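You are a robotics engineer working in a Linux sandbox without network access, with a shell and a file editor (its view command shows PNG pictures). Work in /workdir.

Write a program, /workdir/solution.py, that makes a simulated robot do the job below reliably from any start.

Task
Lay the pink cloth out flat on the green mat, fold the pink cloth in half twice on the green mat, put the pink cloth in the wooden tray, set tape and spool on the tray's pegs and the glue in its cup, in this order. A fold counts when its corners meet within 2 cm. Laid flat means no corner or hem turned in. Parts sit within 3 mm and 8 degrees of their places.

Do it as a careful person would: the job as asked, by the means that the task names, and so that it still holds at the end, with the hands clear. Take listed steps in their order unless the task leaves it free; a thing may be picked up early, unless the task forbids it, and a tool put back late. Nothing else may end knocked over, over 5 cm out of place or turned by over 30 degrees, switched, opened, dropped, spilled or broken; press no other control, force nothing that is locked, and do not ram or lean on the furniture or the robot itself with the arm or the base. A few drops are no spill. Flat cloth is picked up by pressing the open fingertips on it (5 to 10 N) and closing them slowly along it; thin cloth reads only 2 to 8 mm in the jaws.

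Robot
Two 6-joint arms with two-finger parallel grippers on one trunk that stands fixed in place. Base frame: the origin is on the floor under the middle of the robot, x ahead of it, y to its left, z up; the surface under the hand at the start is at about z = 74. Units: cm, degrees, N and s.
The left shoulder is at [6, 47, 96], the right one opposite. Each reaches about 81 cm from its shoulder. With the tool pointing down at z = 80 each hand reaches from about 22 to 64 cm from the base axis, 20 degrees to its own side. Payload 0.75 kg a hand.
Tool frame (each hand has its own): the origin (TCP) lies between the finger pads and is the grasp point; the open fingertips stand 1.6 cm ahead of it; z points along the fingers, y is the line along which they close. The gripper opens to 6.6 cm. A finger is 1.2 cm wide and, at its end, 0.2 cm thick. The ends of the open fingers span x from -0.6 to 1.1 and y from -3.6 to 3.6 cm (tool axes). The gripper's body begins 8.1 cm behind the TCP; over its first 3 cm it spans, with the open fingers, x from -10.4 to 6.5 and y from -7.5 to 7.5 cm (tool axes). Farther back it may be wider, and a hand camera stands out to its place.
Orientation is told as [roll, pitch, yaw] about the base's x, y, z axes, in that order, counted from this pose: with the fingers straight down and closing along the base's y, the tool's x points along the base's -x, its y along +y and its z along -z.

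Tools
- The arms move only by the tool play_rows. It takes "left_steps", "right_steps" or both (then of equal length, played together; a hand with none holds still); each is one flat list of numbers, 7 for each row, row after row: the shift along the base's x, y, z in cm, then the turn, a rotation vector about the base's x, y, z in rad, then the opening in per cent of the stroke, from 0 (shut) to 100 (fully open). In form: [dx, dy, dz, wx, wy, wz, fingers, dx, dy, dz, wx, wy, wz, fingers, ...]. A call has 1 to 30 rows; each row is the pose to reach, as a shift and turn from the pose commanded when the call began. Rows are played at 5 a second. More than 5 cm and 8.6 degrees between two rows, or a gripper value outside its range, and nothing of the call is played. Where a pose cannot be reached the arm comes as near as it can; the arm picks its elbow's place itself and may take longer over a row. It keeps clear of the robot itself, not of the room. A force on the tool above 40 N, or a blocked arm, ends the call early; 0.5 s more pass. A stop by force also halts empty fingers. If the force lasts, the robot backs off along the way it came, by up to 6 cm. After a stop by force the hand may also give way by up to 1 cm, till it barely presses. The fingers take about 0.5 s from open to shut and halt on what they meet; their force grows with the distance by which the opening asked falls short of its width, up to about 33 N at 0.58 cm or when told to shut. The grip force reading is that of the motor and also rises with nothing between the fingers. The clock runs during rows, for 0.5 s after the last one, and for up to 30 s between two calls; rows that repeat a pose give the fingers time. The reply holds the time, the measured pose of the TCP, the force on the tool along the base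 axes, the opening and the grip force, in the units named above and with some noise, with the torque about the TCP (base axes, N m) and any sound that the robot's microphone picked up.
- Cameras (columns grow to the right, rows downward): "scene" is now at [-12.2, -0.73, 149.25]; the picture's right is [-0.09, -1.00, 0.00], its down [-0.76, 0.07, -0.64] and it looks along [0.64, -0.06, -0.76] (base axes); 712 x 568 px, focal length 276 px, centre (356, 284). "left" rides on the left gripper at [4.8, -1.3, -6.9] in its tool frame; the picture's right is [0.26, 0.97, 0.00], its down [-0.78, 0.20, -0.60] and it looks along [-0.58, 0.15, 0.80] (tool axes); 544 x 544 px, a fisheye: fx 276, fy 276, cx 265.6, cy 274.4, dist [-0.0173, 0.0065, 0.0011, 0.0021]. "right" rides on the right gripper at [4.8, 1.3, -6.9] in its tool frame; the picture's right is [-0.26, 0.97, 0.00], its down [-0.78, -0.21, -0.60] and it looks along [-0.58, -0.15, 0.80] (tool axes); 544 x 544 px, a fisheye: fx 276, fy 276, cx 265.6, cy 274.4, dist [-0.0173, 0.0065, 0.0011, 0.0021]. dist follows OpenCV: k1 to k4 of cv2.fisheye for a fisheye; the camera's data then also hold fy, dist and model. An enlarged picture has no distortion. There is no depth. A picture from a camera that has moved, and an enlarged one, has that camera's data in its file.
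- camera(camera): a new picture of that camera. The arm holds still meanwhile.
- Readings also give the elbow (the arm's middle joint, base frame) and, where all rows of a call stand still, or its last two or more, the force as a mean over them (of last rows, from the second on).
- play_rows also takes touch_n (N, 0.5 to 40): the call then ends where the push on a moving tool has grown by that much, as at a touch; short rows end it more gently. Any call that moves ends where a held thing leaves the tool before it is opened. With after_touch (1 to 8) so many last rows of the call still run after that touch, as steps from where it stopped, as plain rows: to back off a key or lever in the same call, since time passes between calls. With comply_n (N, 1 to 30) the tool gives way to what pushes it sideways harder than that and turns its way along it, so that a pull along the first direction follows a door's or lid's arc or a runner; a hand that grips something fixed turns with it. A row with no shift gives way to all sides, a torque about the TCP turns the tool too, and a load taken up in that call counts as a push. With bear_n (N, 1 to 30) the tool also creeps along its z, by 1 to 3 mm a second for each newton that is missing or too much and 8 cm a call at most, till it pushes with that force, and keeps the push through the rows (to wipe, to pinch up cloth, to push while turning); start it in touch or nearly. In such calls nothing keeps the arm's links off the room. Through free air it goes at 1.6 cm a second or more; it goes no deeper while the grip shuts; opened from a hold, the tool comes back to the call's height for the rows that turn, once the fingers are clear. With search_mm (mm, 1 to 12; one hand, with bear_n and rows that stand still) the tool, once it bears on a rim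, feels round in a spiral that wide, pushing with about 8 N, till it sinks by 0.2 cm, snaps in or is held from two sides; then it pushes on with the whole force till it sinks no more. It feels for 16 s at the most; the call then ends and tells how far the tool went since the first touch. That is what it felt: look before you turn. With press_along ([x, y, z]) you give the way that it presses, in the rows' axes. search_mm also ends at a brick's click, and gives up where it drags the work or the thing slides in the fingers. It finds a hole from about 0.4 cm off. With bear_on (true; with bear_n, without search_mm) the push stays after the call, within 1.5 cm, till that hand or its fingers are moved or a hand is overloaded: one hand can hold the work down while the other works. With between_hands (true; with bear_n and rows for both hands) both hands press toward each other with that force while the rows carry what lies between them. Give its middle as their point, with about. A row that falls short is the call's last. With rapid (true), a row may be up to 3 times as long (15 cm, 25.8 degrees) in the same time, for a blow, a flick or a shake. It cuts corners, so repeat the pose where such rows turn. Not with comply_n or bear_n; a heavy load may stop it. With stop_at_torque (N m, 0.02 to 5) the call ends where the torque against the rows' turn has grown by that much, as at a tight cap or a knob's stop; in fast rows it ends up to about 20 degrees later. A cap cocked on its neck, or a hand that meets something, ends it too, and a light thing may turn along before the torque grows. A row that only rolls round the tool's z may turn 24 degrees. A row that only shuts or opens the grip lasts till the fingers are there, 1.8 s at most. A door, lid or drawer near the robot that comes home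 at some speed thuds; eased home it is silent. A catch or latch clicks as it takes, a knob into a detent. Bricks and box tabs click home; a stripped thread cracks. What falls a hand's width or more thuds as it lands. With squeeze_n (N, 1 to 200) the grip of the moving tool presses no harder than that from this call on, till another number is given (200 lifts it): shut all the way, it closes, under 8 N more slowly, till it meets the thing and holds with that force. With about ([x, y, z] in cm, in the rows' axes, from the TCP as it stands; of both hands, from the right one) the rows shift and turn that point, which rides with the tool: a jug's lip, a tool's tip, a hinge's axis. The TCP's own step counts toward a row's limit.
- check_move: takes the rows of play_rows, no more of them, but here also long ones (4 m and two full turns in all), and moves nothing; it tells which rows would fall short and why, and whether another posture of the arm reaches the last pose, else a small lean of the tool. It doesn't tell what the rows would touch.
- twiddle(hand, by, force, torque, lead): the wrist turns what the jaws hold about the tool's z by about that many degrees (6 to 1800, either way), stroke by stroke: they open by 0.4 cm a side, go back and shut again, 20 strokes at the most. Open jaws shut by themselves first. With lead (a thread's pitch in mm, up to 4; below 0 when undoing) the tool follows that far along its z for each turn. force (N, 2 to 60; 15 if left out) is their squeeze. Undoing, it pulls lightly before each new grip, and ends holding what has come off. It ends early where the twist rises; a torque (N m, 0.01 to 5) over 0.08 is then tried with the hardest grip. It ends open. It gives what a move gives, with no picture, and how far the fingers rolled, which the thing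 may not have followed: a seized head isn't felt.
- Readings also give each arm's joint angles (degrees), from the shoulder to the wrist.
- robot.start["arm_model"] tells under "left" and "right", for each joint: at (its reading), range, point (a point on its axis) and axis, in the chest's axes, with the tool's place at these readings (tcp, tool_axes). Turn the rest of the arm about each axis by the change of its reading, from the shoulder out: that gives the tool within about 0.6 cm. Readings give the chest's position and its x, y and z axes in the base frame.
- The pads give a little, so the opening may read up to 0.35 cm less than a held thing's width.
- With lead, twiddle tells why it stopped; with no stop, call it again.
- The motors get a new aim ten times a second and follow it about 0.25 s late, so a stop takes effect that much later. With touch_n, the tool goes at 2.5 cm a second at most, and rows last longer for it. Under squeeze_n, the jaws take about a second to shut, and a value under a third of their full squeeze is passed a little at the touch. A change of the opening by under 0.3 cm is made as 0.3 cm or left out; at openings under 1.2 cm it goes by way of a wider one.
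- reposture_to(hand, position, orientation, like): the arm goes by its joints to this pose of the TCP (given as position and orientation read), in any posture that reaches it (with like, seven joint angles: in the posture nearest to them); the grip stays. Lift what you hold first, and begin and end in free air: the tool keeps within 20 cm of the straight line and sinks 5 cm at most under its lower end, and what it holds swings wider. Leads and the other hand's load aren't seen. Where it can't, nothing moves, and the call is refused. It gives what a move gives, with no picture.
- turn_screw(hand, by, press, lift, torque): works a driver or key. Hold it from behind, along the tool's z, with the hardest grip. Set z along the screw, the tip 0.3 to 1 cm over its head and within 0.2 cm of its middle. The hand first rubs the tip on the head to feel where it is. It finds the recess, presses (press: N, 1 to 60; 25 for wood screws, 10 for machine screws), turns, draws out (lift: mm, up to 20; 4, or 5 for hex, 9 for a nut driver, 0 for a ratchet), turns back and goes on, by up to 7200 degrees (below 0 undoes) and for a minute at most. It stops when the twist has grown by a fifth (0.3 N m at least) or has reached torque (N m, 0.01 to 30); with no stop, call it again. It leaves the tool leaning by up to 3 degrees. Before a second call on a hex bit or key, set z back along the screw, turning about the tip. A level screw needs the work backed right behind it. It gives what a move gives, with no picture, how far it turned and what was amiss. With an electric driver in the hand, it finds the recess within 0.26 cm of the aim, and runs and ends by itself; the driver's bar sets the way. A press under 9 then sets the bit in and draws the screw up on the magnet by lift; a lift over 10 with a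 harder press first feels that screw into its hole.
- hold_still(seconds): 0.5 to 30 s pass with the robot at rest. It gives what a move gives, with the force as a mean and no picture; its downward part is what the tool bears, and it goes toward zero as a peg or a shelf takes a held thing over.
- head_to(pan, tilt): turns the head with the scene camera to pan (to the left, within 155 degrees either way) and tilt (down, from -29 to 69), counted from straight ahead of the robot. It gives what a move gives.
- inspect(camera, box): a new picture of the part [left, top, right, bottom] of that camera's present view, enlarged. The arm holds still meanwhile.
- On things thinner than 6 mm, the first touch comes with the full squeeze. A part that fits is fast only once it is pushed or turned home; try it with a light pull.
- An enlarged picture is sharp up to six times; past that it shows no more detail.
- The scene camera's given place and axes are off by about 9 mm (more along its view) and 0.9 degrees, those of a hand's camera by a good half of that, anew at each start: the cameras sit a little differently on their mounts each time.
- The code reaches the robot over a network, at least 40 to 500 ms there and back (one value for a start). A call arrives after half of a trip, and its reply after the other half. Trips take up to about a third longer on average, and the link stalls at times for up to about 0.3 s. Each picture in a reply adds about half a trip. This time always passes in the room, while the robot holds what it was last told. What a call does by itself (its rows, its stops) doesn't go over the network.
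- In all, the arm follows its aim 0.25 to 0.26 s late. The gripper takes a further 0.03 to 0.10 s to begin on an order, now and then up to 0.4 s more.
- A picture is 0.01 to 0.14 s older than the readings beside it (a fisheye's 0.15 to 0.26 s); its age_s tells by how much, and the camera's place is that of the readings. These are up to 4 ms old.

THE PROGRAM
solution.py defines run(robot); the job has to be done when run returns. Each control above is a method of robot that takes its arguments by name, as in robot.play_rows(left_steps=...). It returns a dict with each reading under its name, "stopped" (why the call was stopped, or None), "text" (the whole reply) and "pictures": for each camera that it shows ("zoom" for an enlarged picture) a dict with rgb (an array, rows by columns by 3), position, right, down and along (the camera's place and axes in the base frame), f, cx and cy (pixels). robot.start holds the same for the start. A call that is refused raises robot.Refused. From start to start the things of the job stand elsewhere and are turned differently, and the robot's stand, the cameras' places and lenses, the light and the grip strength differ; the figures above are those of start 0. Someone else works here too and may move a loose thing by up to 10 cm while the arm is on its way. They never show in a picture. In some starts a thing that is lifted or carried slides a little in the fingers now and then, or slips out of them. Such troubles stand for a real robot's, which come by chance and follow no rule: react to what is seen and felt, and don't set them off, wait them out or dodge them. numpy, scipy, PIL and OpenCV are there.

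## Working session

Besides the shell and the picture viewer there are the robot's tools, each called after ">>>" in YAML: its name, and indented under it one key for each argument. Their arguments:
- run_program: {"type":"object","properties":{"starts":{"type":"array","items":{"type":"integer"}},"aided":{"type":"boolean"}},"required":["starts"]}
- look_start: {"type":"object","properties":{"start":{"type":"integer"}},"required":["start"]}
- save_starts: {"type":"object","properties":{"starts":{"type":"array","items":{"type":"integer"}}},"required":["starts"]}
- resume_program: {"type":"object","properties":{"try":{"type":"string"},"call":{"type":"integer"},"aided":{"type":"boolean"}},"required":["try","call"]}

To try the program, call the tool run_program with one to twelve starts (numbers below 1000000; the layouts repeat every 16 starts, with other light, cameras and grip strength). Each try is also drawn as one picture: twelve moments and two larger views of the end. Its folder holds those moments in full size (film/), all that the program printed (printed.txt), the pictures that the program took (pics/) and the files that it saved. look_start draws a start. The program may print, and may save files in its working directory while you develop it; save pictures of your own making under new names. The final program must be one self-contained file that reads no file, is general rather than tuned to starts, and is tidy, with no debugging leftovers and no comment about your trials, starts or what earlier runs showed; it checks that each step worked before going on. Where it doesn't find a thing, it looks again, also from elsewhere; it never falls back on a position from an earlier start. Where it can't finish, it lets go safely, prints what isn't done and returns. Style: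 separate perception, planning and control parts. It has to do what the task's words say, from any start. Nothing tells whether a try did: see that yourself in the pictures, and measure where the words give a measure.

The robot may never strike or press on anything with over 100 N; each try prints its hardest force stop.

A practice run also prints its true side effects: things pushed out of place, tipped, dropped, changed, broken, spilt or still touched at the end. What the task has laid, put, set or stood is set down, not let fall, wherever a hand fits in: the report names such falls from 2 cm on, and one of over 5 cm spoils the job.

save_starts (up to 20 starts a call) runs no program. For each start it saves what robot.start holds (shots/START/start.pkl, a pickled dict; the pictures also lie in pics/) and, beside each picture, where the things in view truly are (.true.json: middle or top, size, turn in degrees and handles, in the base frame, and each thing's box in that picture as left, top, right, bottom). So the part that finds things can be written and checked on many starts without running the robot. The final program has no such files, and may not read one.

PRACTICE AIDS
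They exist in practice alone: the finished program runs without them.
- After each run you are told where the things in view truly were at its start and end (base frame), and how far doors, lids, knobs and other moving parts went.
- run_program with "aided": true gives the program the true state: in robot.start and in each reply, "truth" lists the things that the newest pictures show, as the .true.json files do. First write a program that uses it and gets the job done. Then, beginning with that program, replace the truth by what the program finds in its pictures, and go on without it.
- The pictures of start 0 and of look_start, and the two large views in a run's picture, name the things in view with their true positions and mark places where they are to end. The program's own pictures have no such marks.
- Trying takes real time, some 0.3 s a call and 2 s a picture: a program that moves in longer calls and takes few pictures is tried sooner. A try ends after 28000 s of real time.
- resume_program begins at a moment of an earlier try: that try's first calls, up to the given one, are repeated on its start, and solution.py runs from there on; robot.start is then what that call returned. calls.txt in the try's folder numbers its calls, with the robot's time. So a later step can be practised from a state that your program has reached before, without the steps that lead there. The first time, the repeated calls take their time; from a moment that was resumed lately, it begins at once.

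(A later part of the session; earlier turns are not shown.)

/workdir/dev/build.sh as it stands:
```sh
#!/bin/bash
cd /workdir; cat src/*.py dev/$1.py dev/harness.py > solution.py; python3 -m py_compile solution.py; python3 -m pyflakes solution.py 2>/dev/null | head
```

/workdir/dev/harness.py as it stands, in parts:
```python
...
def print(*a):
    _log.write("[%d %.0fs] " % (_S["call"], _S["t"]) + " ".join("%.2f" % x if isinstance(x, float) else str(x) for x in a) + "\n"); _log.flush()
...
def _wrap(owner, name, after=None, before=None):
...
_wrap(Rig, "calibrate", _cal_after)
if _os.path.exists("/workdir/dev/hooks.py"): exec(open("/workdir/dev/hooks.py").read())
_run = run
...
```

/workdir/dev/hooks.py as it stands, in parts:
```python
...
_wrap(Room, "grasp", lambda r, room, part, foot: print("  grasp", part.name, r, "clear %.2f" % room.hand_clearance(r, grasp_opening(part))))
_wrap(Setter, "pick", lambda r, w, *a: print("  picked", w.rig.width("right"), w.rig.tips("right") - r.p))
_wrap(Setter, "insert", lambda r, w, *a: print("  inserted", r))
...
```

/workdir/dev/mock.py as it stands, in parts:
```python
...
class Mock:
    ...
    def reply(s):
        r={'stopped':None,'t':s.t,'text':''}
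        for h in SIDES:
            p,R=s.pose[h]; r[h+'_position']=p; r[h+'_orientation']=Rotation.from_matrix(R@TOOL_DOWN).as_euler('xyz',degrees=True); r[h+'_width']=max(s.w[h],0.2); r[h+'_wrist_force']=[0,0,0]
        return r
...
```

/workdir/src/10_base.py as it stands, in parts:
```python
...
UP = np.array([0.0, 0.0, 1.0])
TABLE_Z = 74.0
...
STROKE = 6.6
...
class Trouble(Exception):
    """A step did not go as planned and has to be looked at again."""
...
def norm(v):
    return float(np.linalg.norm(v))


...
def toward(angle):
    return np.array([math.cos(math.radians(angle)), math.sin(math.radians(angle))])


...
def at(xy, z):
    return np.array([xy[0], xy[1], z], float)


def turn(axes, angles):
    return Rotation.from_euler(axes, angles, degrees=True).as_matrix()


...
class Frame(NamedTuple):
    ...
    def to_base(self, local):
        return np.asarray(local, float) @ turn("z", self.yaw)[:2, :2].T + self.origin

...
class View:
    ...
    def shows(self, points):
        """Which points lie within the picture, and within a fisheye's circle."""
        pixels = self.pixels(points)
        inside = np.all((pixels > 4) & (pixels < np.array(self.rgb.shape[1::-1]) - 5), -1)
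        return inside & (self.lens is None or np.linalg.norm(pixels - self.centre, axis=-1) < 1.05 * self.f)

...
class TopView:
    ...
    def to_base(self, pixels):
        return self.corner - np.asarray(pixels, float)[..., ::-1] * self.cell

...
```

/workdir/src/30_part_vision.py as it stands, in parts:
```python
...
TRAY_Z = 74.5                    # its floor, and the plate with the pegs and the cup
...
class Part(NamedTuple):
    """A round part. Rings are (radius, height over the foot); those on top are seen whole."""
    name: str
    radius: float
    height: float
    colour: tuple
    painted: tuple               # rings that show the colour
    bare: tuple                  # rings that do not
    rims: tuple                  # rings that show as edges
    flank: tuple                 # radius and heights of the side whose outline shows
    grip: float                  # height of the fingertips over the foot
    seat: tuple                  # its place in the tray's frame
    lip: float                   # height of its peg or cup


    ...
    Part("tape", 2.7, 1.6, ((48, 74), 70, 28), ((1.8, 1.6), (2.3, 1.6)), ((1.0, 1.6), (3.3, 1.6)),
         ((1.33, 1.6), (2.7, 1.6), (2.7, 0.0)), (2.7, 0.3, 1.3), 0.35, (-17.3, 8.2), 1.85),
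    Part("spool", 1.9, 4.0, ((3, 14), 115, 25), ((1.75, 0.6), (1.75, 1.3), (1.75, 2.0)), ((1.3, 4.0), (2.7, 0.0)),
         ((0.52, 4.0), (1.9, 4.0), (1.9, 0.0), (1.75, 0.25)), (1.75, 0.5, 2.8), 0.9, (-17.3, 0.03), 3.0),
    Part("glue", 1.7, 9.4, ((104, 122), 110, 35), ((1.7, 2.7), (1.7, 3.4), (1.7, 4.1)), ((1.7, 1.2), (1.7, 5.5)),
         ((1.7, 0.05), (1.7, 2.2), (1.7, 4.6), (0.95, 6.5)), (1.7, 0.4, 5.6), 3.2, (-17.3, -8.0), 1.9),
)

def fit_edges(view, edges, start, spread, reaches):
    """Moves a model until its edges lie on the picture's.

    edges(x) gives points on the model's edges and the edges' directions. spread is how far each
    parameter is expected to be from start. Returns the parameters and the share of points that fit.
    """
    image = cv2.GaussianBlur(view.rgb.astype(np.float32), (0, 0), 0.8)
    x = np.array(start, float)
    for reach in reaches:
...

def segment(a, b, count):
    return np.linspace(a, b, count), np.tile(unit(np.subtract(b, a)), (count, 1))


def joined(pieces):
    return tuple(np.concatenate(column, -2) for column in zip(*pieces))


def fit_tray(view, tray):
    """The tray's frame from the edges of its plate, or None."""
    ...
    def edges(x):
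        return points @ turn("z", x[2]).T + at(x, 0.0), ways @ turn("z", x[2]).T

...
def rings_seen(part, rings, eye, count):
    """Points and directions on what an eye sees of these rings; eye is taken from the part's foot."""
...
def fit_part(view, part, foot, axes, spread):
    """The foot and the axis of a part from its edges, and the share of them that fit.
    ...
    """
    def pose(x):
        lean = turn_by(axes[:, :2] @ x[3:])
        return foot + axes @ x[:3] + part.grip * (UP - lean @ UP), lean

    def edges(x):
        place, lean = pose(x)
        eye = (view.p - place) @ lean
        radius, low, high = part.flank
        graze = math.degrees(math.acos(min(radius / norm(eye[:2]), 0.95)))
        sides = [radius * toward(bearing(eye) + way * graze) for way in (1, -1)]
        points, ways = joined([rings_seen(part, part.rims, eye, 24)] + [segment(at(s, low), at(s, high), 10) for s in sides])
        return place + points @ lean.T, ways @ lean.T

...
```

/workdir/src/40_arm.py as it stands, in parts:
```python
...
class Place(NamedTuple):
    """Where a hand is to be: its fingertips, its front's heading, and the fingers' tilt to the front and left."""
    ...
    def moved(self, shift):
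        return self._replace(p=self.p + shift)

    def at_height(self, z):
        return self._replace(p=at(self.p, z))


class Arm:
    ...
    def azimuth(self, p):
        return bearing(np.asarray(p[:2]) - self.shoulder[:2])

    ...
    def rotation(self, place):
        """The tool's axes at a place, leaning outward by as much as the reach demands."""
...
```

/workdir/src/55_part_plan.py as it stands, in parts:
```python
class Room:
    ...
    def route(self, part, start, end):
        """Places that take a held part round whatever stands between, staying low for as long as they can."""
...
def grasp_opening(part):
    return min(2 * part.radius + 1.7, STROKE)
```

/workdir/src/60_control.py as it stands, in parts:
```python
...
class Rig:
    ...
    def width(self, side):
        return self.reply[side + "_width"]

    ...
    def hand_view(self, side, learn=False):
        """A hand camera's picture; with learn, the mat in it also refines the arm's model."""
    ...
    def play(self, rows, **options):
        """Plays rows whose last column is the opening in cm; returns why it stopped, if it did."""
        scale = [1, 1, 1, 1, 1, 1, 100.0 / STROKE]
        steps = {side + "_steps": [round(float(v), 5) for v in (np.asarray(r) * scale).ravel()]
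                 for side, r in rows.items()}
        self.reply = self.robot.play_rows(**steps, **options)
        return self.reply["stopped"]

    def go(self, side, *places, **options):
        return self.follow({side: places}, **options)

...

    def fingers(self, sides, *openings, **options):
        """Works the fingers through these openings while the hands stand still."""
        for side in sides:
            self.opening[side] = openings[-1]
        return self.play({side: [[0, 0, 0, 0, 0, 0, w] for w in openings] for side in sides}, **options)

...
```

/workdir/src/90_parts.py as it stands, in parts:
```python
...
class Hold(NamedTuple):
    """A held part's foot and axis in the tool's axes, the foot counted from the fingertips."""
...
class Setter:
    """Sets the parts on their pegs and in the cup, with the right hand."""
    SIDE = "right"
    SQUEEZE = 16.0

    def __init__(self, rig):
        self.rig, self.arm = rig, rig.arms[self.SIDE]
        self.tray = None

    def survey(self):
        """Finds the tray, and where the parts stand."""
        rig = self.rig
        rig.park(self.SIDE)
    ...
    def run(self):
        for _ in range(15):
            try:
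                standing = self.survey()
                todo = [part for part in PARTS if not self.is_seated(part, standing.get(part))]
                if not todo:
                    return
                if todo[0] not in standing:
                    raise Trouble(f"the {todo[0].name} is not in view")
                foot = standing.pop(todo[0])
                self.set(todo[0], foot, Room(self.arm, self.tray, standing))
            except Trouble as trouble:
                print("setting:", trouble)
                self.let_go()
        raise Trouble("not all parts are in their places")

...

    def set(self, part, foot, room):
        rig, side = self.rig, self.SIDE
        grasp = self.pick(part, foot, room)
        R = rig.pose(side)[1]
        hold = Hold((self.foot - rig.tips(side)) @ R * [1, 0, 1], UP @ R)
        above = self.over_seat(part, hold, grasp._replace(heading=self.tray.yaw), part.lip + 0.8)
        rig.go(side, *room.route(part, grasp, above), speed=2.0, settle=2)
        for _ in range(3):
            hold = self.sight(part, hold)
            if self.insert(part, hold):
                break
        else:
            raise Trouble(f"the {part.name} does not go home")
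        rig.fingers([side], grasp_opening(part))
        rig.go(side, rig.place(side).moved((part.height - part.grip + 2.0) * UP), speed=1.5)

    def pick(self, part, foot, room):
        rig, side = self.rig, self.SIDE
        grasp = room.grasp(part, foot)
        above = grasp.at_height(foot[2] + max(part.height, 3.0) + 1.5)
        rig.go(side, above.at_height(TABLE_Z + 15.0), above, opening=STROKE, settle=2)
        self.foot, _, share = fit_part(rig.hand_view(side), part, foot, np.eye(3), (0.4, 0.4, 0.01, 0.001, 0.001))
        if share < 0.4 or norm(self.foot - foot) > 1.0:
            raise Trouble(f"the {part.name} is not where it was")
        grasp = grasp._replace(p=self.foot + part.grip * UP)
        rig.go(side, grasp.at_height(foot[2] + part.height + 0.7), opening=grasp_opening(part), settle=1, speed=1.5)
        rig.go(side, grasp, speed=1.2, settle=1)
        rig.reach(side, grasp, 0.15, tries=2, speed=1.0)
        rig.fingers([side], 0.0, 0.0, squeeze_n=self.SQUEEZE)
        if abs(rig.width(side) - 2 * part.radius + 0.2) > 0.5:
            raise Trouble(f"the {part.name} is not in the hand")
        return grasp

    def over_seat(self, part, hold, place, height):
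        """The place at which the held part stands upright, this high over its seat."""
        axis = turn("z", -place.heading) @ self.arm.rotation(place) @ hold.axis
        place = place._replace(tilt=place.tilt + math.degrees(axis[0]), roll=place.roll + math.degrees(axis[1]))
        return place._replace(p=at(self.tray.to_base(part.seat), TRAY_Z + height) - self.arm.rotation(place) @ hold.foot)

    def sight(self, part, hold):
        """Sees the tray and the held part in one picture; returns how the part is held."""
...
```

View /tmp/m.png

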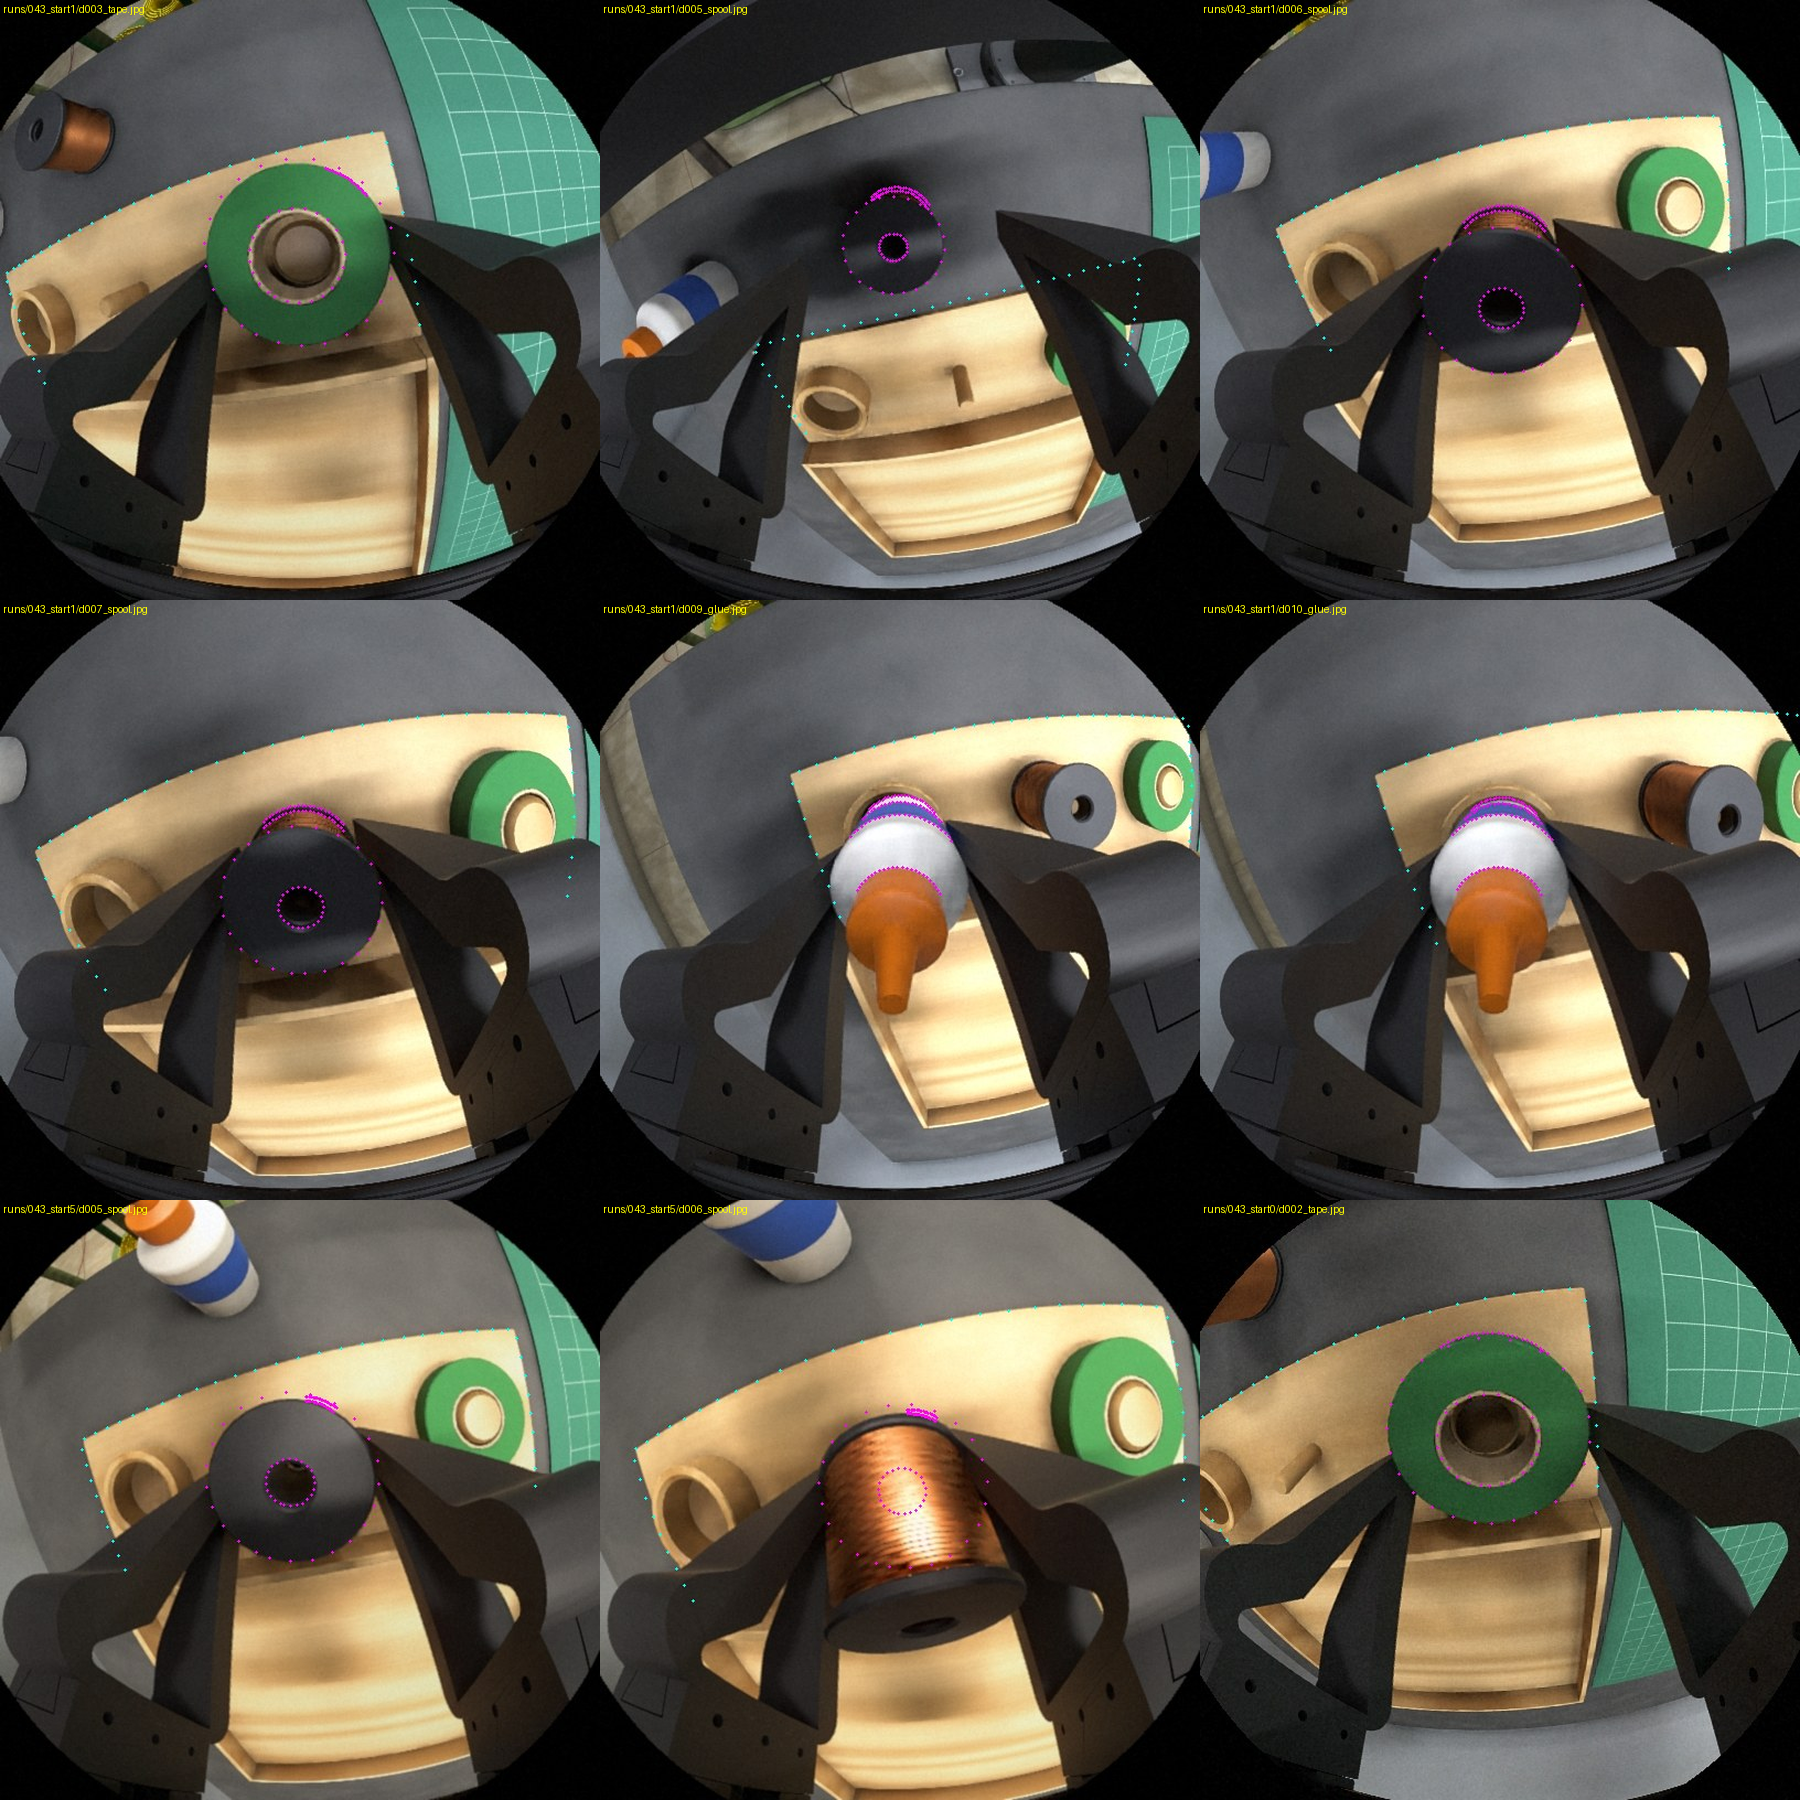

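```bash
cd /workdir; python3 - <<'E'
def sub(path, a, b):
    s=open(path).read(); assert a in s, (path, a); open(path,'w').write(s.replace(a,b))
p='src/30_part_vision.py'
s=open(p).read()
i=s.index('def fit_edges'); j=s.index('def segment')
s=s[:i]+'''def nearest_edges(view, image, points, ways, reach):
    """Across each model edge, the picture's strongest edge within reach: its pixel, normal and clarity."""
    pixels = view.pixels(points)
    ways = view.pixels(points + 0.01 * ways) - pixels
    normals = ways[:, ::-1] * [1, -1] / np.maximum(np.linalg.norm(ways, axis=1, keepdims=True), 1e-9)
    steps = np.arange(-reach - 1.0, reach + 1.1, 0.25)
    lines = (pixels[:, None] + steps[:, None] * normals[:, None]).astype(np.float32)
    profiles = cv2.remap(image, lines[..., 0], lines[..., 1], cv2.INTER_CUBIC, borderMode=cv2.BORDER_REPLICATE)
    contrast = np.linalg.norm(profiles[:, 8:] - profiles[:, :-8], axis=2)
    best = (np.sqrt(contrast) * np.exp(-0.3 * (steps[4:-4] / reach) ** 2)).argmax(1)
    clarity = np.clip(contrast.max(1) / (profiles.mean((1, 2)) + 30.0) / 0.15 - 0.3, 0.0, 1.0)
    return pixels + steps[4:-4][best, None] * normals, normals, clarity * view.shows(points)


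def fit_edges(view, edges, start, spread, reaches):
    """Moves a model until its edges lie on the picture's.

    edges(x) gives points on the model's edges and the edges' directions. spread is how far each
    parameter is expected to be from start. Returns the parameters and the share of points that fit.
    """
    image = cv2.GaussianBlur(view.rgb.astype(np.float32), (0, 0), 0.8)
    x = np.array(start, float)
    for reach in reaches:
        targets, normals, weights = nearest_edges(view, image, *edges(x), reach)

        def misfit(x):
            miss = ((view.pixels(edges(x)[0]) - targets) * normals).sum(1) * 3.0 / reach
            return np.r_[weights * np.sign(miss) * np.sqrt(np.log1p(miss ** 2)), (x - start) / spread]

        x = least_squares(misfit, x, x_scale=spread, max_nfev=12).x
    points, ways = edges(x)
    targets, _, weights = nearest_edges(view, image, points, ways, 9)
    fitting = (np.linalg.norm(view.pixels(points) - targets, axis=1) < 2.2) & (weights > 0.2)
    return x, fitting.sum() / max(view.shows(points).sum(), 0.4 * len(points))


'''+s[j:]
open(p,'w').write(s)
sub(p,'''        points, ways = joined([rings_seen(part, part.rims, eye, 24)] + [segment(at(s, low), at(s, high), 10) for s in sides])
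''','''        points, ways = joined([rings_seen(part, rims, eye, 24)] + [segment(at(s, low), at(s, high), 8) for s in sides])
''')
sub(p,'''way * graze) for way in (1, -1)]''','''way * graze) for way in (1, -1) if aslant]''')
sub(p,'''    def pose(x):
        lean''','''    aslant = norm((view.p - foot)[:2]) > part.radius + 1.2
    rims = [rim for rim in part.rims if aslant or rim[1] > part.height / 2]

    def pose(x):
        lean''')
sub(p,"((1.7, 0.05), (1.7, 2.2), (1.7, 4.6), (0.95, 6.5))","((1.7, 0.05), (1.7, 2.2), (1.7, 4.6), (0.95, 6.5), (0.22, 9.4))")
sub(p,"    seat: tuple ","    squeeze: float\n    seat: tuple ")
sub(p,"0.35, (-17.3, 8.2)","0.35, 20.0, (-17.3, 8.2)")
sub(p,"0.9, (-17.3, 0.03)","0.6, 40.0, (-17.32, 0.0)")
sub(p,"3.2, (-17.3, -8.0)","3.0, 18.0, (-17.3, -8.0)")
sub('src/60_control.py','''    def fingers(self''','''    def home_in(self, side, place, tolerance):
        """Comes down to a place the same way each time, so that the joints' friction repeats, till it is met."""
        back = 0.8 * toward(self.arms[side].azimuth(place.p) + 140.0)
        via = place.moved(at(back, 1.0))._replace(roll=place.roll + 1.5)
        for _ in range(4):
            self.go(side, via, place, speed=0.7, settle=1)
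            if norm(self.tips(side) - place.p) < tolerance:
                break

    def sink(self, side, depth, **options):
        """Goes slowly straight down, with no allowance for joints that turn round."""
        depths = np.linspace(0.0, depth, 2 + int(depth / 0.2))[1:]
        return self.play({side: [[0, 0, -d, 0, 0, 0, self.opening[side]] for d in depths]}, **options)

    def fingers(self''')
p='src/90_parts.py'
s=open(p).read()
i=s.index('    def set(self')
s=s[:i]+'''    def set(self, part, foot, room):
        rig, side = self.rig, self.SIDE
        hold = self.pick(part, foot, room)
        above = self.over_seat(part, hold, part.lip + 0.7)
        rig.go(side, *room.route(part, rig.place(side), above), speed=2.0, settle=2)
        if not any(self.insert(part, hold) for _ in range(3)):
            raise Trouble(f"the {part.name} does not go home")
        rig.fingers([side], grasp_opening(part))
        rig.go(side, rig.place(side).moved((part.height - part.grip + 2.0) * UP), speed=1.5)

    def pick(self, part, expected, room):
        rig, side = self.rig, self.SIDE
        grasp = room.grasp(part, expected)
        above = grasp.at_height(expected[2] + max(part.height, 3.0) + 1.5)
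        rig.go(side, above.at_height(TABLE_Z + 15.0), above, opening=STROKE, settle=2)
        foot, _, share = fit_part(rig.hand_view(side), part, expected, np.eye(3), (0.4, 0.4, 0.01, 0.001, 0.001))
        if share < 0.35 or norm(foot - expected) > 1.0:
            raise Trouble(f"the {part.name} is not where it was")
        grasp = grasp._replace(p=foot + part.grip * UP)
        rig.opening[side] = grasp_opening(part)
        rig.home_in(side, grasp.at_height(foot[2] + part.height + 0.5), 0.2)
        rig.go(side, grasp, speed=1.0, settle=1)
        rig.fingers([side], 0.0, 0.0, squeeze_n=part.squeeze)
        if abs(rig.width(side) - 2 * part.radius + 0.2) > 0.5:
            raise Trouble(f"the {part.name} is not in the hand")
        R = rig.pose(side)[1]
        return Hold((foot - rig.tips(side)) @ R * [1, 0, 1], UP @ R * [1, 0, 1])

    def over_seat(self, part, hold, height):
        """The place at which the held part stands upright, this high over its seat."""
        tilt = math.degrees(math.atan2(-hold.axis[0], -hold.axis[2]))
        place = Place(at(self.tray.to_base(part.seat), TRAY_Z + height), self.tray.yaw, tilt)
        return place.moved(-self.arm.rotation(place) @ hold.foot)

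    def sight(self, part, hold):
        """Sees the tray and the held part in one picture; returns how the part is held."""
        rig = self.rig
        view, tips, R = rig.hand_view(self.SIDE), rig.tips(self.SIDE), rig.pose(self.SIDE)[1]
        self.tray = fit_tray(view, self.tray) or self.tray
        foot, axis, share = fit_part(view, part, tips + R @ hold.foot, turn("z", rig.aim[self.SIDE].heading),
                                     (0.2, 0.05, 0.06, 0.003, 0.02))
        if share < 0.35:
            raise Trouble(f"the {part.name} has shifted in the hand")
        return Hold((foot - tips) @ R, axis @ R)

    def height_over_seat(self, hold):
        return (self.rig.tips(self.SIDE) + self.rig.pose(self.SIDE)[1] @ hold.foot)[2] - TRAY_Z

    def insert(self, part, hold):
        """One try at lowering the part onto its seat; after a miss it is over the seat again."""
        rig, side = self.rig, self.SIDE
        hold = self.sight(part, hold)
        rig.home_in(side, self.over_seat(part, hold, part.lip + 0.3), 0.08)
        rig.sink(side, 1.2, touch_n=5.0)
        if self.height_over_seat(hold) > part.lip - 0.55:
            rig.fingers([side], 0.0, 0.0, 0.0, bear_n=6.0, search_mm=3, press_along=[0, 0, -1])
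        hold = self.sight(part, hold)
        if self.height_over_seat(hold) > part.lip - 0.55:
            rig.go(side, self.over_seat(part, hold, part.lip + 0.7), speed=1.0, settle=2)
            return False
        rig.go(side, self.over_seat(part, hold, 0.0), speed=0.6, settle=1, may_stop=True)
        return True
'''
s=s.replace("    SQUEEZE = 16.0\n","").replace("for _ in range(15)","for _ in range(7)")
open(p,'w').write(s)
sub('dev/hooks.py','''w.rig.tips("right") - r.p))''','''r))''')
open('dev/hooks.py','a').write('''_wrap(Rig, "sink", lambda r, rig, side, *a, **k: print("     sink", r, rig.tips(side) - rig.aim[side].p, rig.reply[side + "_wrist_force"], rig.width(side)))\n''')
E
dev/build.sh p2; python3 dev/t6.py | grep -v None | awk '{print $2,$3}' | tr '\n' ' '
```

```text
[ 7.09 0.75 tape 0.49 hand 0.81 hand 0.72 hand 0.73 hand 0.54 spool 0.74 hand 0.72 hand 0.80 hand 0.99 glue 0.48 hand 0.93 hand [ 7.09 0.81 tape 0.73 hand 0.65 hand 0.53 hand 0.67 hand 0.69 spool 0.78 hand 0.81 hand 0.89 hand 0.96 glue 0.96 hand [ 7.1 0.91 tape 0.67 hand 0.62 hand 0.62 hand 0.68 spool 0.74 hand 0.79 hand 0.85 hand 0.93 glue 0.91 hand 0.96 hand [ 7.09 0.91 tape 0.59 hand 0.60 hand 0.38 hand 0.61 hand 0.87 hand 0.75 spool 0.75 hand 0.72 hand 0.81 hand 0.91 glue 0.93 hand 0.90 hand 
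```

>>> run_program:
  starts: [5,4,9,11,13,15,2,3,6,10,12,14]
  aided: true

```text
start 5: the program ran to its end; ended at 136 s after 76 calls; force stops 0; side effects: none; picture: runs/044_start5/film.png
truly, at the start (base frame, cm): pink cloth middle [38.0, 35.4, 76.5], its own corners [[31.1, 45.6, 74.8], [32.3, 35.2, 76.5], [29.1, 24.3, 75.2], [49.7, 37.7, 74.1]], 27% lying open; green mat top [44.0, -5.0, 74.2], turned -90.0 degrees; wooden tray top [51.0, -42.0, 74.5], turned -90.0 degrees; narrow green tape roll middle [24.4, -36.3, 74.8], turned 173.0 degrees; copper wire spool middle [24.1, -59.1, 76.0], turned -120.0 degrees; small white glue bottle middle [24.8, -43.7, 78.7], turned 142.0 degrees; wooden tray middle [46.5, -42.0, 75.7], turned -90.0 degrees
truly, at the end (base frame, cm): pink cloth middle [38.0, 35.4, 76.5], its own corners [[31.1, 45.6, 74.8], [32.3, 35.2, 76.5], [29.1, 24.3, 75.2], [49.7, 37.7, 74.1]], 27% lying open; green mat top [44.0, -5.0, 74.2], turned -90.0 degrees; wooden tray top [50.8, -42.1, 74.5], turned -90.0 degrees; narrow green tape roll middle [33.5, -33.9, 75.3], turned 143.0 degrees; copper wire spool middle [33.4, -42.1, 76.5], turned -120.0 degrees; small white glue bottle middle [33.5, -50.1, 79.2], turned 143.0 degrees; wooden tray middle [46.3, -42.1, 75.7], turned -90.0 degrees

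start 4: the program ran to its end; ended at 121 s after 75 calls; force stops 0; side effects: none; picture: runs/044_start4/film.png
truly, at the start (base frame, cm): pink cloth middle [44.1, 36.0, 76.5], its own corners [[38.2, 45.6, 74.2], [38.7, 35.5, 74.1], [34.3, 26.9, 74.1], [50.5, 38.9, 74.0]], 27% lying open; green mat top [44.0, -5.0, 74.2], turned -90.0 degrees; wooden tray top [51.0, -42.0, 74.5], turned -90.0 degrees; narrow green tape roll middle [25.0, -32.5, 74.8], turned -180.0 degrees; copper wire spool middle [23.3, -39.9, 76.0], turned 179.0 degrees; small white glue bottle middle [24.5, -50.5, 78.7], turned 43.0 degrees; wooden tray middle [46.5, -42.0, 75.7], turned -90.0 degrees
truly, at the end (base frame, cm): pink cloth middle [44.1, 36.0, 76.5], its own corners [[38.2, 45.6, 74.2], [38.7, 35.5, 74.1], [34.3, 26.9, 74.1], [50.5, 38.9, 74.0]], 27% lying open; green mat top [44.0, -5.0, 74.2], turned -90.0 degrees; wooden tray top [50.5, -41.9, 74.5], turned -90.0 degrees; narrow green tape roll middle [33.2, -33.7, 75.3], turned 165.0 degrees; copper wire spool middle [33.2, -41.9, 76.5], turned 178.0 degrees; small white glue bottle middle [33.1, -49.9, 79.2], turned 43.0 degrees; wooden tray middle [46.0, -41.9, 75.7], turned -90.0 degrees

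start 9: the program ran to its end; ended at 137 s after 76 calls; force stops 0; side effects: none; picture: runs/044_start9/film.png
truly, at the start (base frame, cm): pink cloth middle [45.2, 39.9, 76.3], its own corners [[34.0, 44.1, 74.2], [43.3, 36.9, 74.1], [43.8, 32.3, 77.2], [51.1, 48.9, 74.1]], 26% lying open; green mat top [44.0, -5.0, 74.2], turned -90.0 degrees; wooden tray top [51.0, -42.0, 74.5], turned -90.0 degrees; narrow green tape roll middle [24.6, -33.8, 74.8], turned -164.0 degrees; copper wire spool middle [24.6, -42.4, 76.0], turned 148.0 degrees; small white glue bottle middle [23.8, -52.7, 78.7], turned -32.0 degrees; wooden tray middle [46.5, -42.0, 75.7], turned -90.0 degrees
truly, at the end (base frame, cm): pink cloth middle [45.2, 39.9, 76.3], its own corners [[34.0, 44.1, 74.2], [43.3, 36.9, 74.1], [43.8, 32.3, 77.2], [51.1, 48.9, 74.1]], 26% lying open; green mat top [44.0, -5.0, 74.2], turned -90.0 degrees; wooden tray top [51.1, -41.8, 74.5], turned -90.0 degrees; narrow green tape roll middle [33.8, -33.7, 75.3], turned -164.0 degrees; copper wire spool middle [33.8, -41.8, 76.5], turned 148.0 degrees; small white glue bottle middle [33.8, -49.8, 79.2], turned -30.0 degrees; wooden tray middle [46.6, -41.8, 75.7], turned -90.0 degrees

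start 11: the program ran to its end; ended at 157 s after 75 calls; force stops 0; side effects: none; picture: runs/044_start11/film.png
truly, at the start (base frame, cm): pink cloth middle [43.0, 37.2, 76.3], its own corners [[36.2, 46.3, 74.1], [37.0, 36.9, 74.1], [33.9, 26.6, 74.8], [50.1, 39.8, 74.1]], 25% lying open; green mat top [44.0, -5.0, 74.2], turned -90.0 degrees; wooden tray top [51.0, -42.0, 74.5], turned -90.0 degrees; narrow green tape roll middle [24.5, -34.2, 74.8], turned -173.0 degrees; copper wire spool middle [24.7, -44.7, 76.0], turned 174.0 degrees; small white glue bottle middle [33.7, -58.9, 78.7], turned -114.0 degrees; wooden tray middle [46.5, -42.0, 75.7], turned -90.0 degrees
truly, at the end (base frame, cm): pink cloth middle [43.0, 37.2, 76.3], its own corners [[36.2, 46.3, 74.1], [37.0, 36.9, 74.1], [33.9, 26.6, 74.8], [50.1, 39.8, 74.1]], 25% lying open; green mat top [44.0, -5.0, 74.2], turned -90.0 degrees; wooden tray top [50.5, -42.2, 74.5], turned -89.0 degrees; narrow green tape roll middle [33.2, -34.2, 75.3], turned -172.0 degrees; copper wire spool middle [33.2, -42.3, 76.5], turned 168.0 degrees; small white glue bottle middle [33.2, -50.3, 79.2], turned -114.0 degrees; wooden tray middle [46.0, -42.2, 75.7], turned -89.0 degrees

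start 13: the program ran to its end; ended at 144 s after 74 calls; force stops 0; side effects: none; picture: runs/044_start13/film.png
truly, at the start (base frame, cm): pink cloth middle [45.5, 39.6, 76.3], its own corners [[35.1, 45.5, 74.1], [41.1, 36.2, 74.1], [40.8, 34.7, 74.1], [56.1, 44.1, 74.1]], 24% lying open; green mat top [44.0, -5.0, 74.2], turned -90.0 degrees; wooden tray top [51.0, -42.0, 74.5], turned -90.0 degrees; narrow green tape roll middle [23.8, -33.1, 74.8], turned -180.0 degrees; copper wire spool middle [25.6, -44.1, 76.0], turned -165.0 degrees; small white glue bottle middle [26.5, -59.4, 78.7], turned 53.0 degrees; wooden tray middle [46.5, -42.0, 75.7], turned -90.0 degrees
truly, at the end (base frame, cm): pink cloth middle [45.5, 39.6, 76.3], its own corners [[35.1, 45.5, 74.1], [41.1, 36.2, 74.1], [40.8, 34.7, 74.1], [56.1, 44.1, 74.1]], 24% lying open; green mat top [44.0, -5.0, 74.2], turned -90.0 degrees; wooden tray top [51.3, -41.7, 74.5], turned -90.0 degrees; narrow green tape roll middle [34.1, -33.5, 75.3], turned -179.0 degrees; copper wire spool middle [34.0, -41.6, 76.5], turned -165.0 degrees; small white glue bottle middle [33.9, -49.5, 79.2], turned 53.0 degrees; wooden tray middle [46.8, -41.7, 75.7], turned -90.0 degrees

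start 15: the program ran to its end; ended at 125 s after 72 calls; force stops 0; side effects: none; picture: runs/044_start15/film.png
truly, at the start (base frame, cm): pink cloth middle [37.5, 35.7, 76.3], its own corners [[27.5, 41.8, 74.1], [32.5, 32.8, 74.1], [30.8, 29.3, 74.3], [44.0, 41.3, 74.1]], 23% lying open; green mat top [44.0, -5.0, 74.2], turned -90.0 degrees; wooden tray top [51.0, -42.0, 74.5], turned -90.0 degrees; narrow green tape roll middle [24.9, -32.8, 74.8], turned 179.0 degrees; copper wire spool middle [25.3, -39.8, 76.0], turned -165.0 degrees; small white glue bottle middle [25.2, -52.0, 78.7], turned 154.0 degrees; wooden tray middle [46.5, -42.0, 75.7], turned -90.0 degrees
truly, at the end (base frame, cm): pink cloth middle [37.5, 35.7, 76.3], its own corners [[27.5, 41.8, 74.1], [32.5, 32.8, 74.1], [30.8, 29.3, 74.3], [44.0, 41.3, 74.1]], 23% lying open; green mat top [44.0, -5.0, 74.2], turned -90.0 degrees; wooden tray top [50.8, -42.1, 74.5], turned -90.0 degrees; narrow green tape roll middle [33.5, -34.0, 75.3], turned 152.0 degrees; copper wire spool middle [33.5, -42.2, 76.5], turned -164.0 degrees; small white glue bottle middle [33.6, -50.2, 79.2], turned 156.0 degrees; wooden tray middle [46.3, -42.1, 75.7], turned -90.0 degrees

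start 2: the program ran to its end; ended at 121 s after 77 calls; force stops 0; side effects: none; picture: runs/044_start2/film.png
truly, at the start (base frame, cm): pink cloth middle [48.4, 31.3, 76.6], its own corners [[42.0, 41.1, 74.6], [41.3, 31.9, 75.2], [39.2, 21.7, 75.8], [56.8, 34.5, 74.1]], 26% lying open; green mat top [49.0, -10.0, 74.2], turned -90.0 degrees; wooden tray top [56.0, -47.0, 74.5], turned -90.0 degrees; narrow green tape roll middle [30.1, -37.9, 74.8], turned 178.0 degrees; copper wire spool middle [27.9, -45.9, 76.0], turned -173.0 degrees; small white glue bottle middle [29.2, -61.4, 78.7], turned -124.0 degrees; wooden tray middle [51.5, -47.0, 75.7], turned -90.0 degrees
truly, at the end (base frame, cm): pink cloth middle [48.4, 31.3, 76.6], its own corners [[42.0, 41.1, 74.6], [41.3, 31.9, 75.2], [39.2, 21.7, 75.8], [56.8, 34.5, 74.1]], 26% lying open; green mat top [49.0, -10.0, 74.2], turned -90.0 degrees; wooden tray top [55.9, -47.0, 74.5], turned -90.0 degrees; narrow green tape roll middle [38.5, -38.9, 75.3], turned 143.0 degrees; copper wire spool middle [38.5, -47.0, 76.5], turned -173.0 degrees; small white glue bottle middle [38.6, -55.1, 79.2], turned -125.0 degrees; wooden tray middle [51.4, -47.0, 75.7], turned -90.0 degrees

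start 3: the program ran to its end; ended at 159 s after 77 calls; force stops 0; side effects: none; picture: runs/044_start3/film.png
truly, at the start (base frame, cm): pink cloth middle [55.5, 30.5, 76.4], its own corners [[46.3, 37.8, 74.1], [49.5, 27.9, 76.2], [46.9, 21.9, 74.4], [62.0, 33.1, 77.7]], 19% lying open; green mat top [49.0, -10.0, 74.2], turned -90.0 degrees; wooden tray top [56.0, -47.0, 74.5], turned -90.0 degrees; narrow green tape roll middle [28.9, -39.4, 74.8], turned -175.0 degrees; copper wire spool middle [28.7, -46.6, 76.0], turned 172.0 degrees; small white glue bottle middle [39.8, -63.7, 78.7], turned 152.0 degrees; wooden tray middle [51.5, -47.0, 75.7], turned -90.0 degrees
truly, at the end (base frame, cm): pink cloth middle [55.5, 30.5, 76.4], its own corners [[46.3, 37.8, 74.1], [49.5, 27.9, 76.2], [46.9, 21.9, 74.4], [62.0, 33.1, 77.7]], 19% lying open; green mat top [49.0, -10.0, 74.2], turned -90.0 degrees; wooden tray top [55.1, -47.3, 74.5], turned -88.0 degrees; narrow green tape roll middle [37.6, -39.5, 75.3], turned 139.0 degrees; copper wire spool middle [37.8, -47.8, 76.5], turned 173.0 degrees; small white glue bottle middle [38.1, -55.7, 79.2], turned 155.0 degrees; wooden tray middle [50.6, -47.4, 75.7], turned -88.0 degrees

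start 6: the program ran to its end; ended at 129 s after 80 calls; force stops 0; side effects: none; picture: runs/044_start6/film.png
truly, at the start (base frame, cm): pink cloth middle [49.2, 29.6, 76.6], its own corners [[41.3, 37.7, 74.5], [43.7, 28.7, 74.2], [40.0, 22.9, 76.0], [56.9, 32.6, 74.1]], 23% lying open; green mat top [49.0, -10.0, 74.2], turned -90.0 degrees; wooden tray top [56.0, -47.0, 74.5], turned -90.0 degrees; narrow green tape roll middle [30.2, -39.7, 74.8], turned -180.0 degrees; copper wire spool middle [30.4, -46.4, 76.0], turned 176.0 degrees; small white glue bottle middle [28.7, -62.5, 78.7], turned 161.0 degrees; wooden tray middle [51.5, -47.0, 75.7], turned -90.0 degrees
truly, at the end (base frame, cm): pink cloth middle [49.2, 29.6, 76.6], its own corners [[41.3, 37.7, 74.5], [43.7, 28.7, 74.2], [40.0, 22.9, 76.0], [56.9, 32.6, 74.1]], 23% lying open; green mat top [49.0, -10.0, 74.2], turned -90.0 degrees; wooden tray top [55.7, -47.0, 74.5], turned -90.0 degrees; narrow green tape roll middle [38.4, -38.9, 75.3], turned -134.0 degrees; copper wire spool middle [38.4, -47.1, 76.5], turned 177.0 degrees; small white glue bottle middle [28.7, -62.5, 78.7], turned 161.0 degrees; wooden tray middle [51.2, -47.0, 75.7], turned -90.0 degrees
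EXC in run
    Setter(rig).run()
    ~~~~~~~~~~~~~~~^^
  File "solution.py", line 1470, in run
    raise Trouble("not all parts are in their places")
<run_path>.Trouble: not all parts are in their places

start 10: the program ran to its end; ended at 128 s after 71 calls; force stops 0; side effects: none; picture: runs/044_start10/film.png
truly, at the start (base frame, cm): pink cloth middle [56.3, 28.9, 76.4], its own corners [[45.7, 35.5, 74.3], [50.3, 27.9, 75.8], [50.6, 16.2, 74.1], [67.4, 33.9, 74.1]], 28% lying open; green mat top [49.0, -10.0, 74.2], turned -90.0 degrees; wooden tray top [56.0, -47.0, 74.5], turned -90.0 degrees; narrow green tape roll middle [28.9, -38.6, 74.8], turned -180.0 degrees; copper wire spool middle [29.8, -46.6, 76.0], turned 174.0 degrees; small white glue bottle middle [29.4, -64.0, 78.7], turned 61.0 degrees; wooden tray middle [51.5, -47.0, 75.7], turned -90.0 degrees
truly, at the end (base frame, cm): pink cloth middle [56.3, 28.9, 76.4], its own corners [[45.7, 35.5, 74.3], [50.3, 27.9, 75.8], [50.6, 16.2, 74.1], [67.4, 33.9, 74.1]], 28% lying open; green mat top [49.0, -10.0, 74.2], turned -90.0 degrees; wooden tray top [55.8, -46.8, 74.5], turned -90.0 degrees; narrow green tape roll middle [38.4, -38.5, 75.3], turned -152.0 degrees; copper wire spool middle [38.4, -46.7, 76.5], turned 172.0 degrees; small white glue bottle middle [38.4, -54.7, 79.2], turned 61.0 degrees; wooden tray middle [51.3, -46.7, 75.7], turned -90.0 degrees

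start 12: the program ran to its end; ended at 124 s after 78 calls; force stops 0; side effects: none; picture: runs/044_start12/film.png
truly, at the start (base frame, cm): pink cloth middle [42.6, 32.0, 76.5], its own corners [[31.5, 36.3, 75.1], [39.2, 29.0, 74.1], [38.2, 22.7, 77.0], [45.8, 38.4, 78.7]], 23% lying open; green mat top [49.0, -10.0, 74.2], turned -90.0 degrees; wooden tray top [56.0, -47.0, 74.5], turned -90.0 degrees; narrow green tape roll middle [29.6, -39.4, 74.8], turned 173.0 degrees; copper wire spool middle [27.9, -46.4, 76.0], turned -172.0 degrees; small white glue bottle middle [28.0, -57.4, 78.7], turned 175.0 degrees; wooden tray middle [51.5, -47.0, 75.7], turned -90.0 degrees
truly, at the end (base frame, cm): pink cloth middle [42.6, 32.0, 76.5], its own corners [[31.5, 36.3, 75.1], [39.2, 29.0, 74.1], [38.2, 22.7, 77.0], [45.8, 38.4, 78.7]], 23% lying open; green mat top [49.0, -10.0, 74.2], turned -90.0 degrees; wooden tray top [55.9, -47.2, 74.5], turned -90.0 degrees; narrow green tape roll middle [38.5, -39.1, 75.3], turned 142.0 degrees; copper wire spool middle [38.5, -47.3, 76.5], turned -174.0 degrees; small white glue bottle middle [38.5, -55.2, 79.2], turned 176.0 degrees; wooden tray middle [51.4, -47.2, 75.7], turned -90.0 degrees

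start 14: the program ran to its end; ended at 119 s after 74 calls; force stops 0; side effects: none; picture: runs/044_start14/film.png
truly, at the start (base frame, cm): pink cloth middle [46.5, 30.4, 76.5], its own corners [[34.7, 35.0, 74.9], [42.2, 26.0, 74.1], [43.6, 16.8, 74.1], [52.6, 37.8, 74.1]], 27% lying open; green mat top [49.0, -10.0, 74.2], turned -90.0 degrees; wooden tray top [56.0, -47.0, 74.5], turned -90.0 degrees; narrow green tape roll middle [29.3, -39.3, 74.8], turned 167.0 degrees; copper wire spool middle [29.3, -46.8, 76.0], turned -179.0 degrees; small white glue bottle middle [29.6, -58.2, 78.7], turned -163.0 degrees; wooden tray middle [51.5, -47.0, 75.7], turned -90.0 degrees
truly, at the end (base frame, cm): pink cloth middle [46.5, 30.4, 76.5], its own corners [[34.7, 35.0, 74.9], [42.2, 26.0, 74.1], [43.6, 16.8, 74.1], [52.6, 37.8, 74.1]], 27% lying open; green mat top [49.0, -10.0, 74.2], turned -90.0 degrees; wooden tray top [55.7, -47.0, 74.5], turned -90.0 degrees; narrow green tape roll middle [38.4, -38.8, 75.3], turned -150.0 degrees; copper wire spool middle [38.3, -47.0, 76.5], turned -179.0 degrees; small white glue bottle middle [38.3, -54.9, 79.2], turned -163.0 degrees; wooden tray middle [51.2, -47.0, 75.7], turned -90.0 degrees
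```

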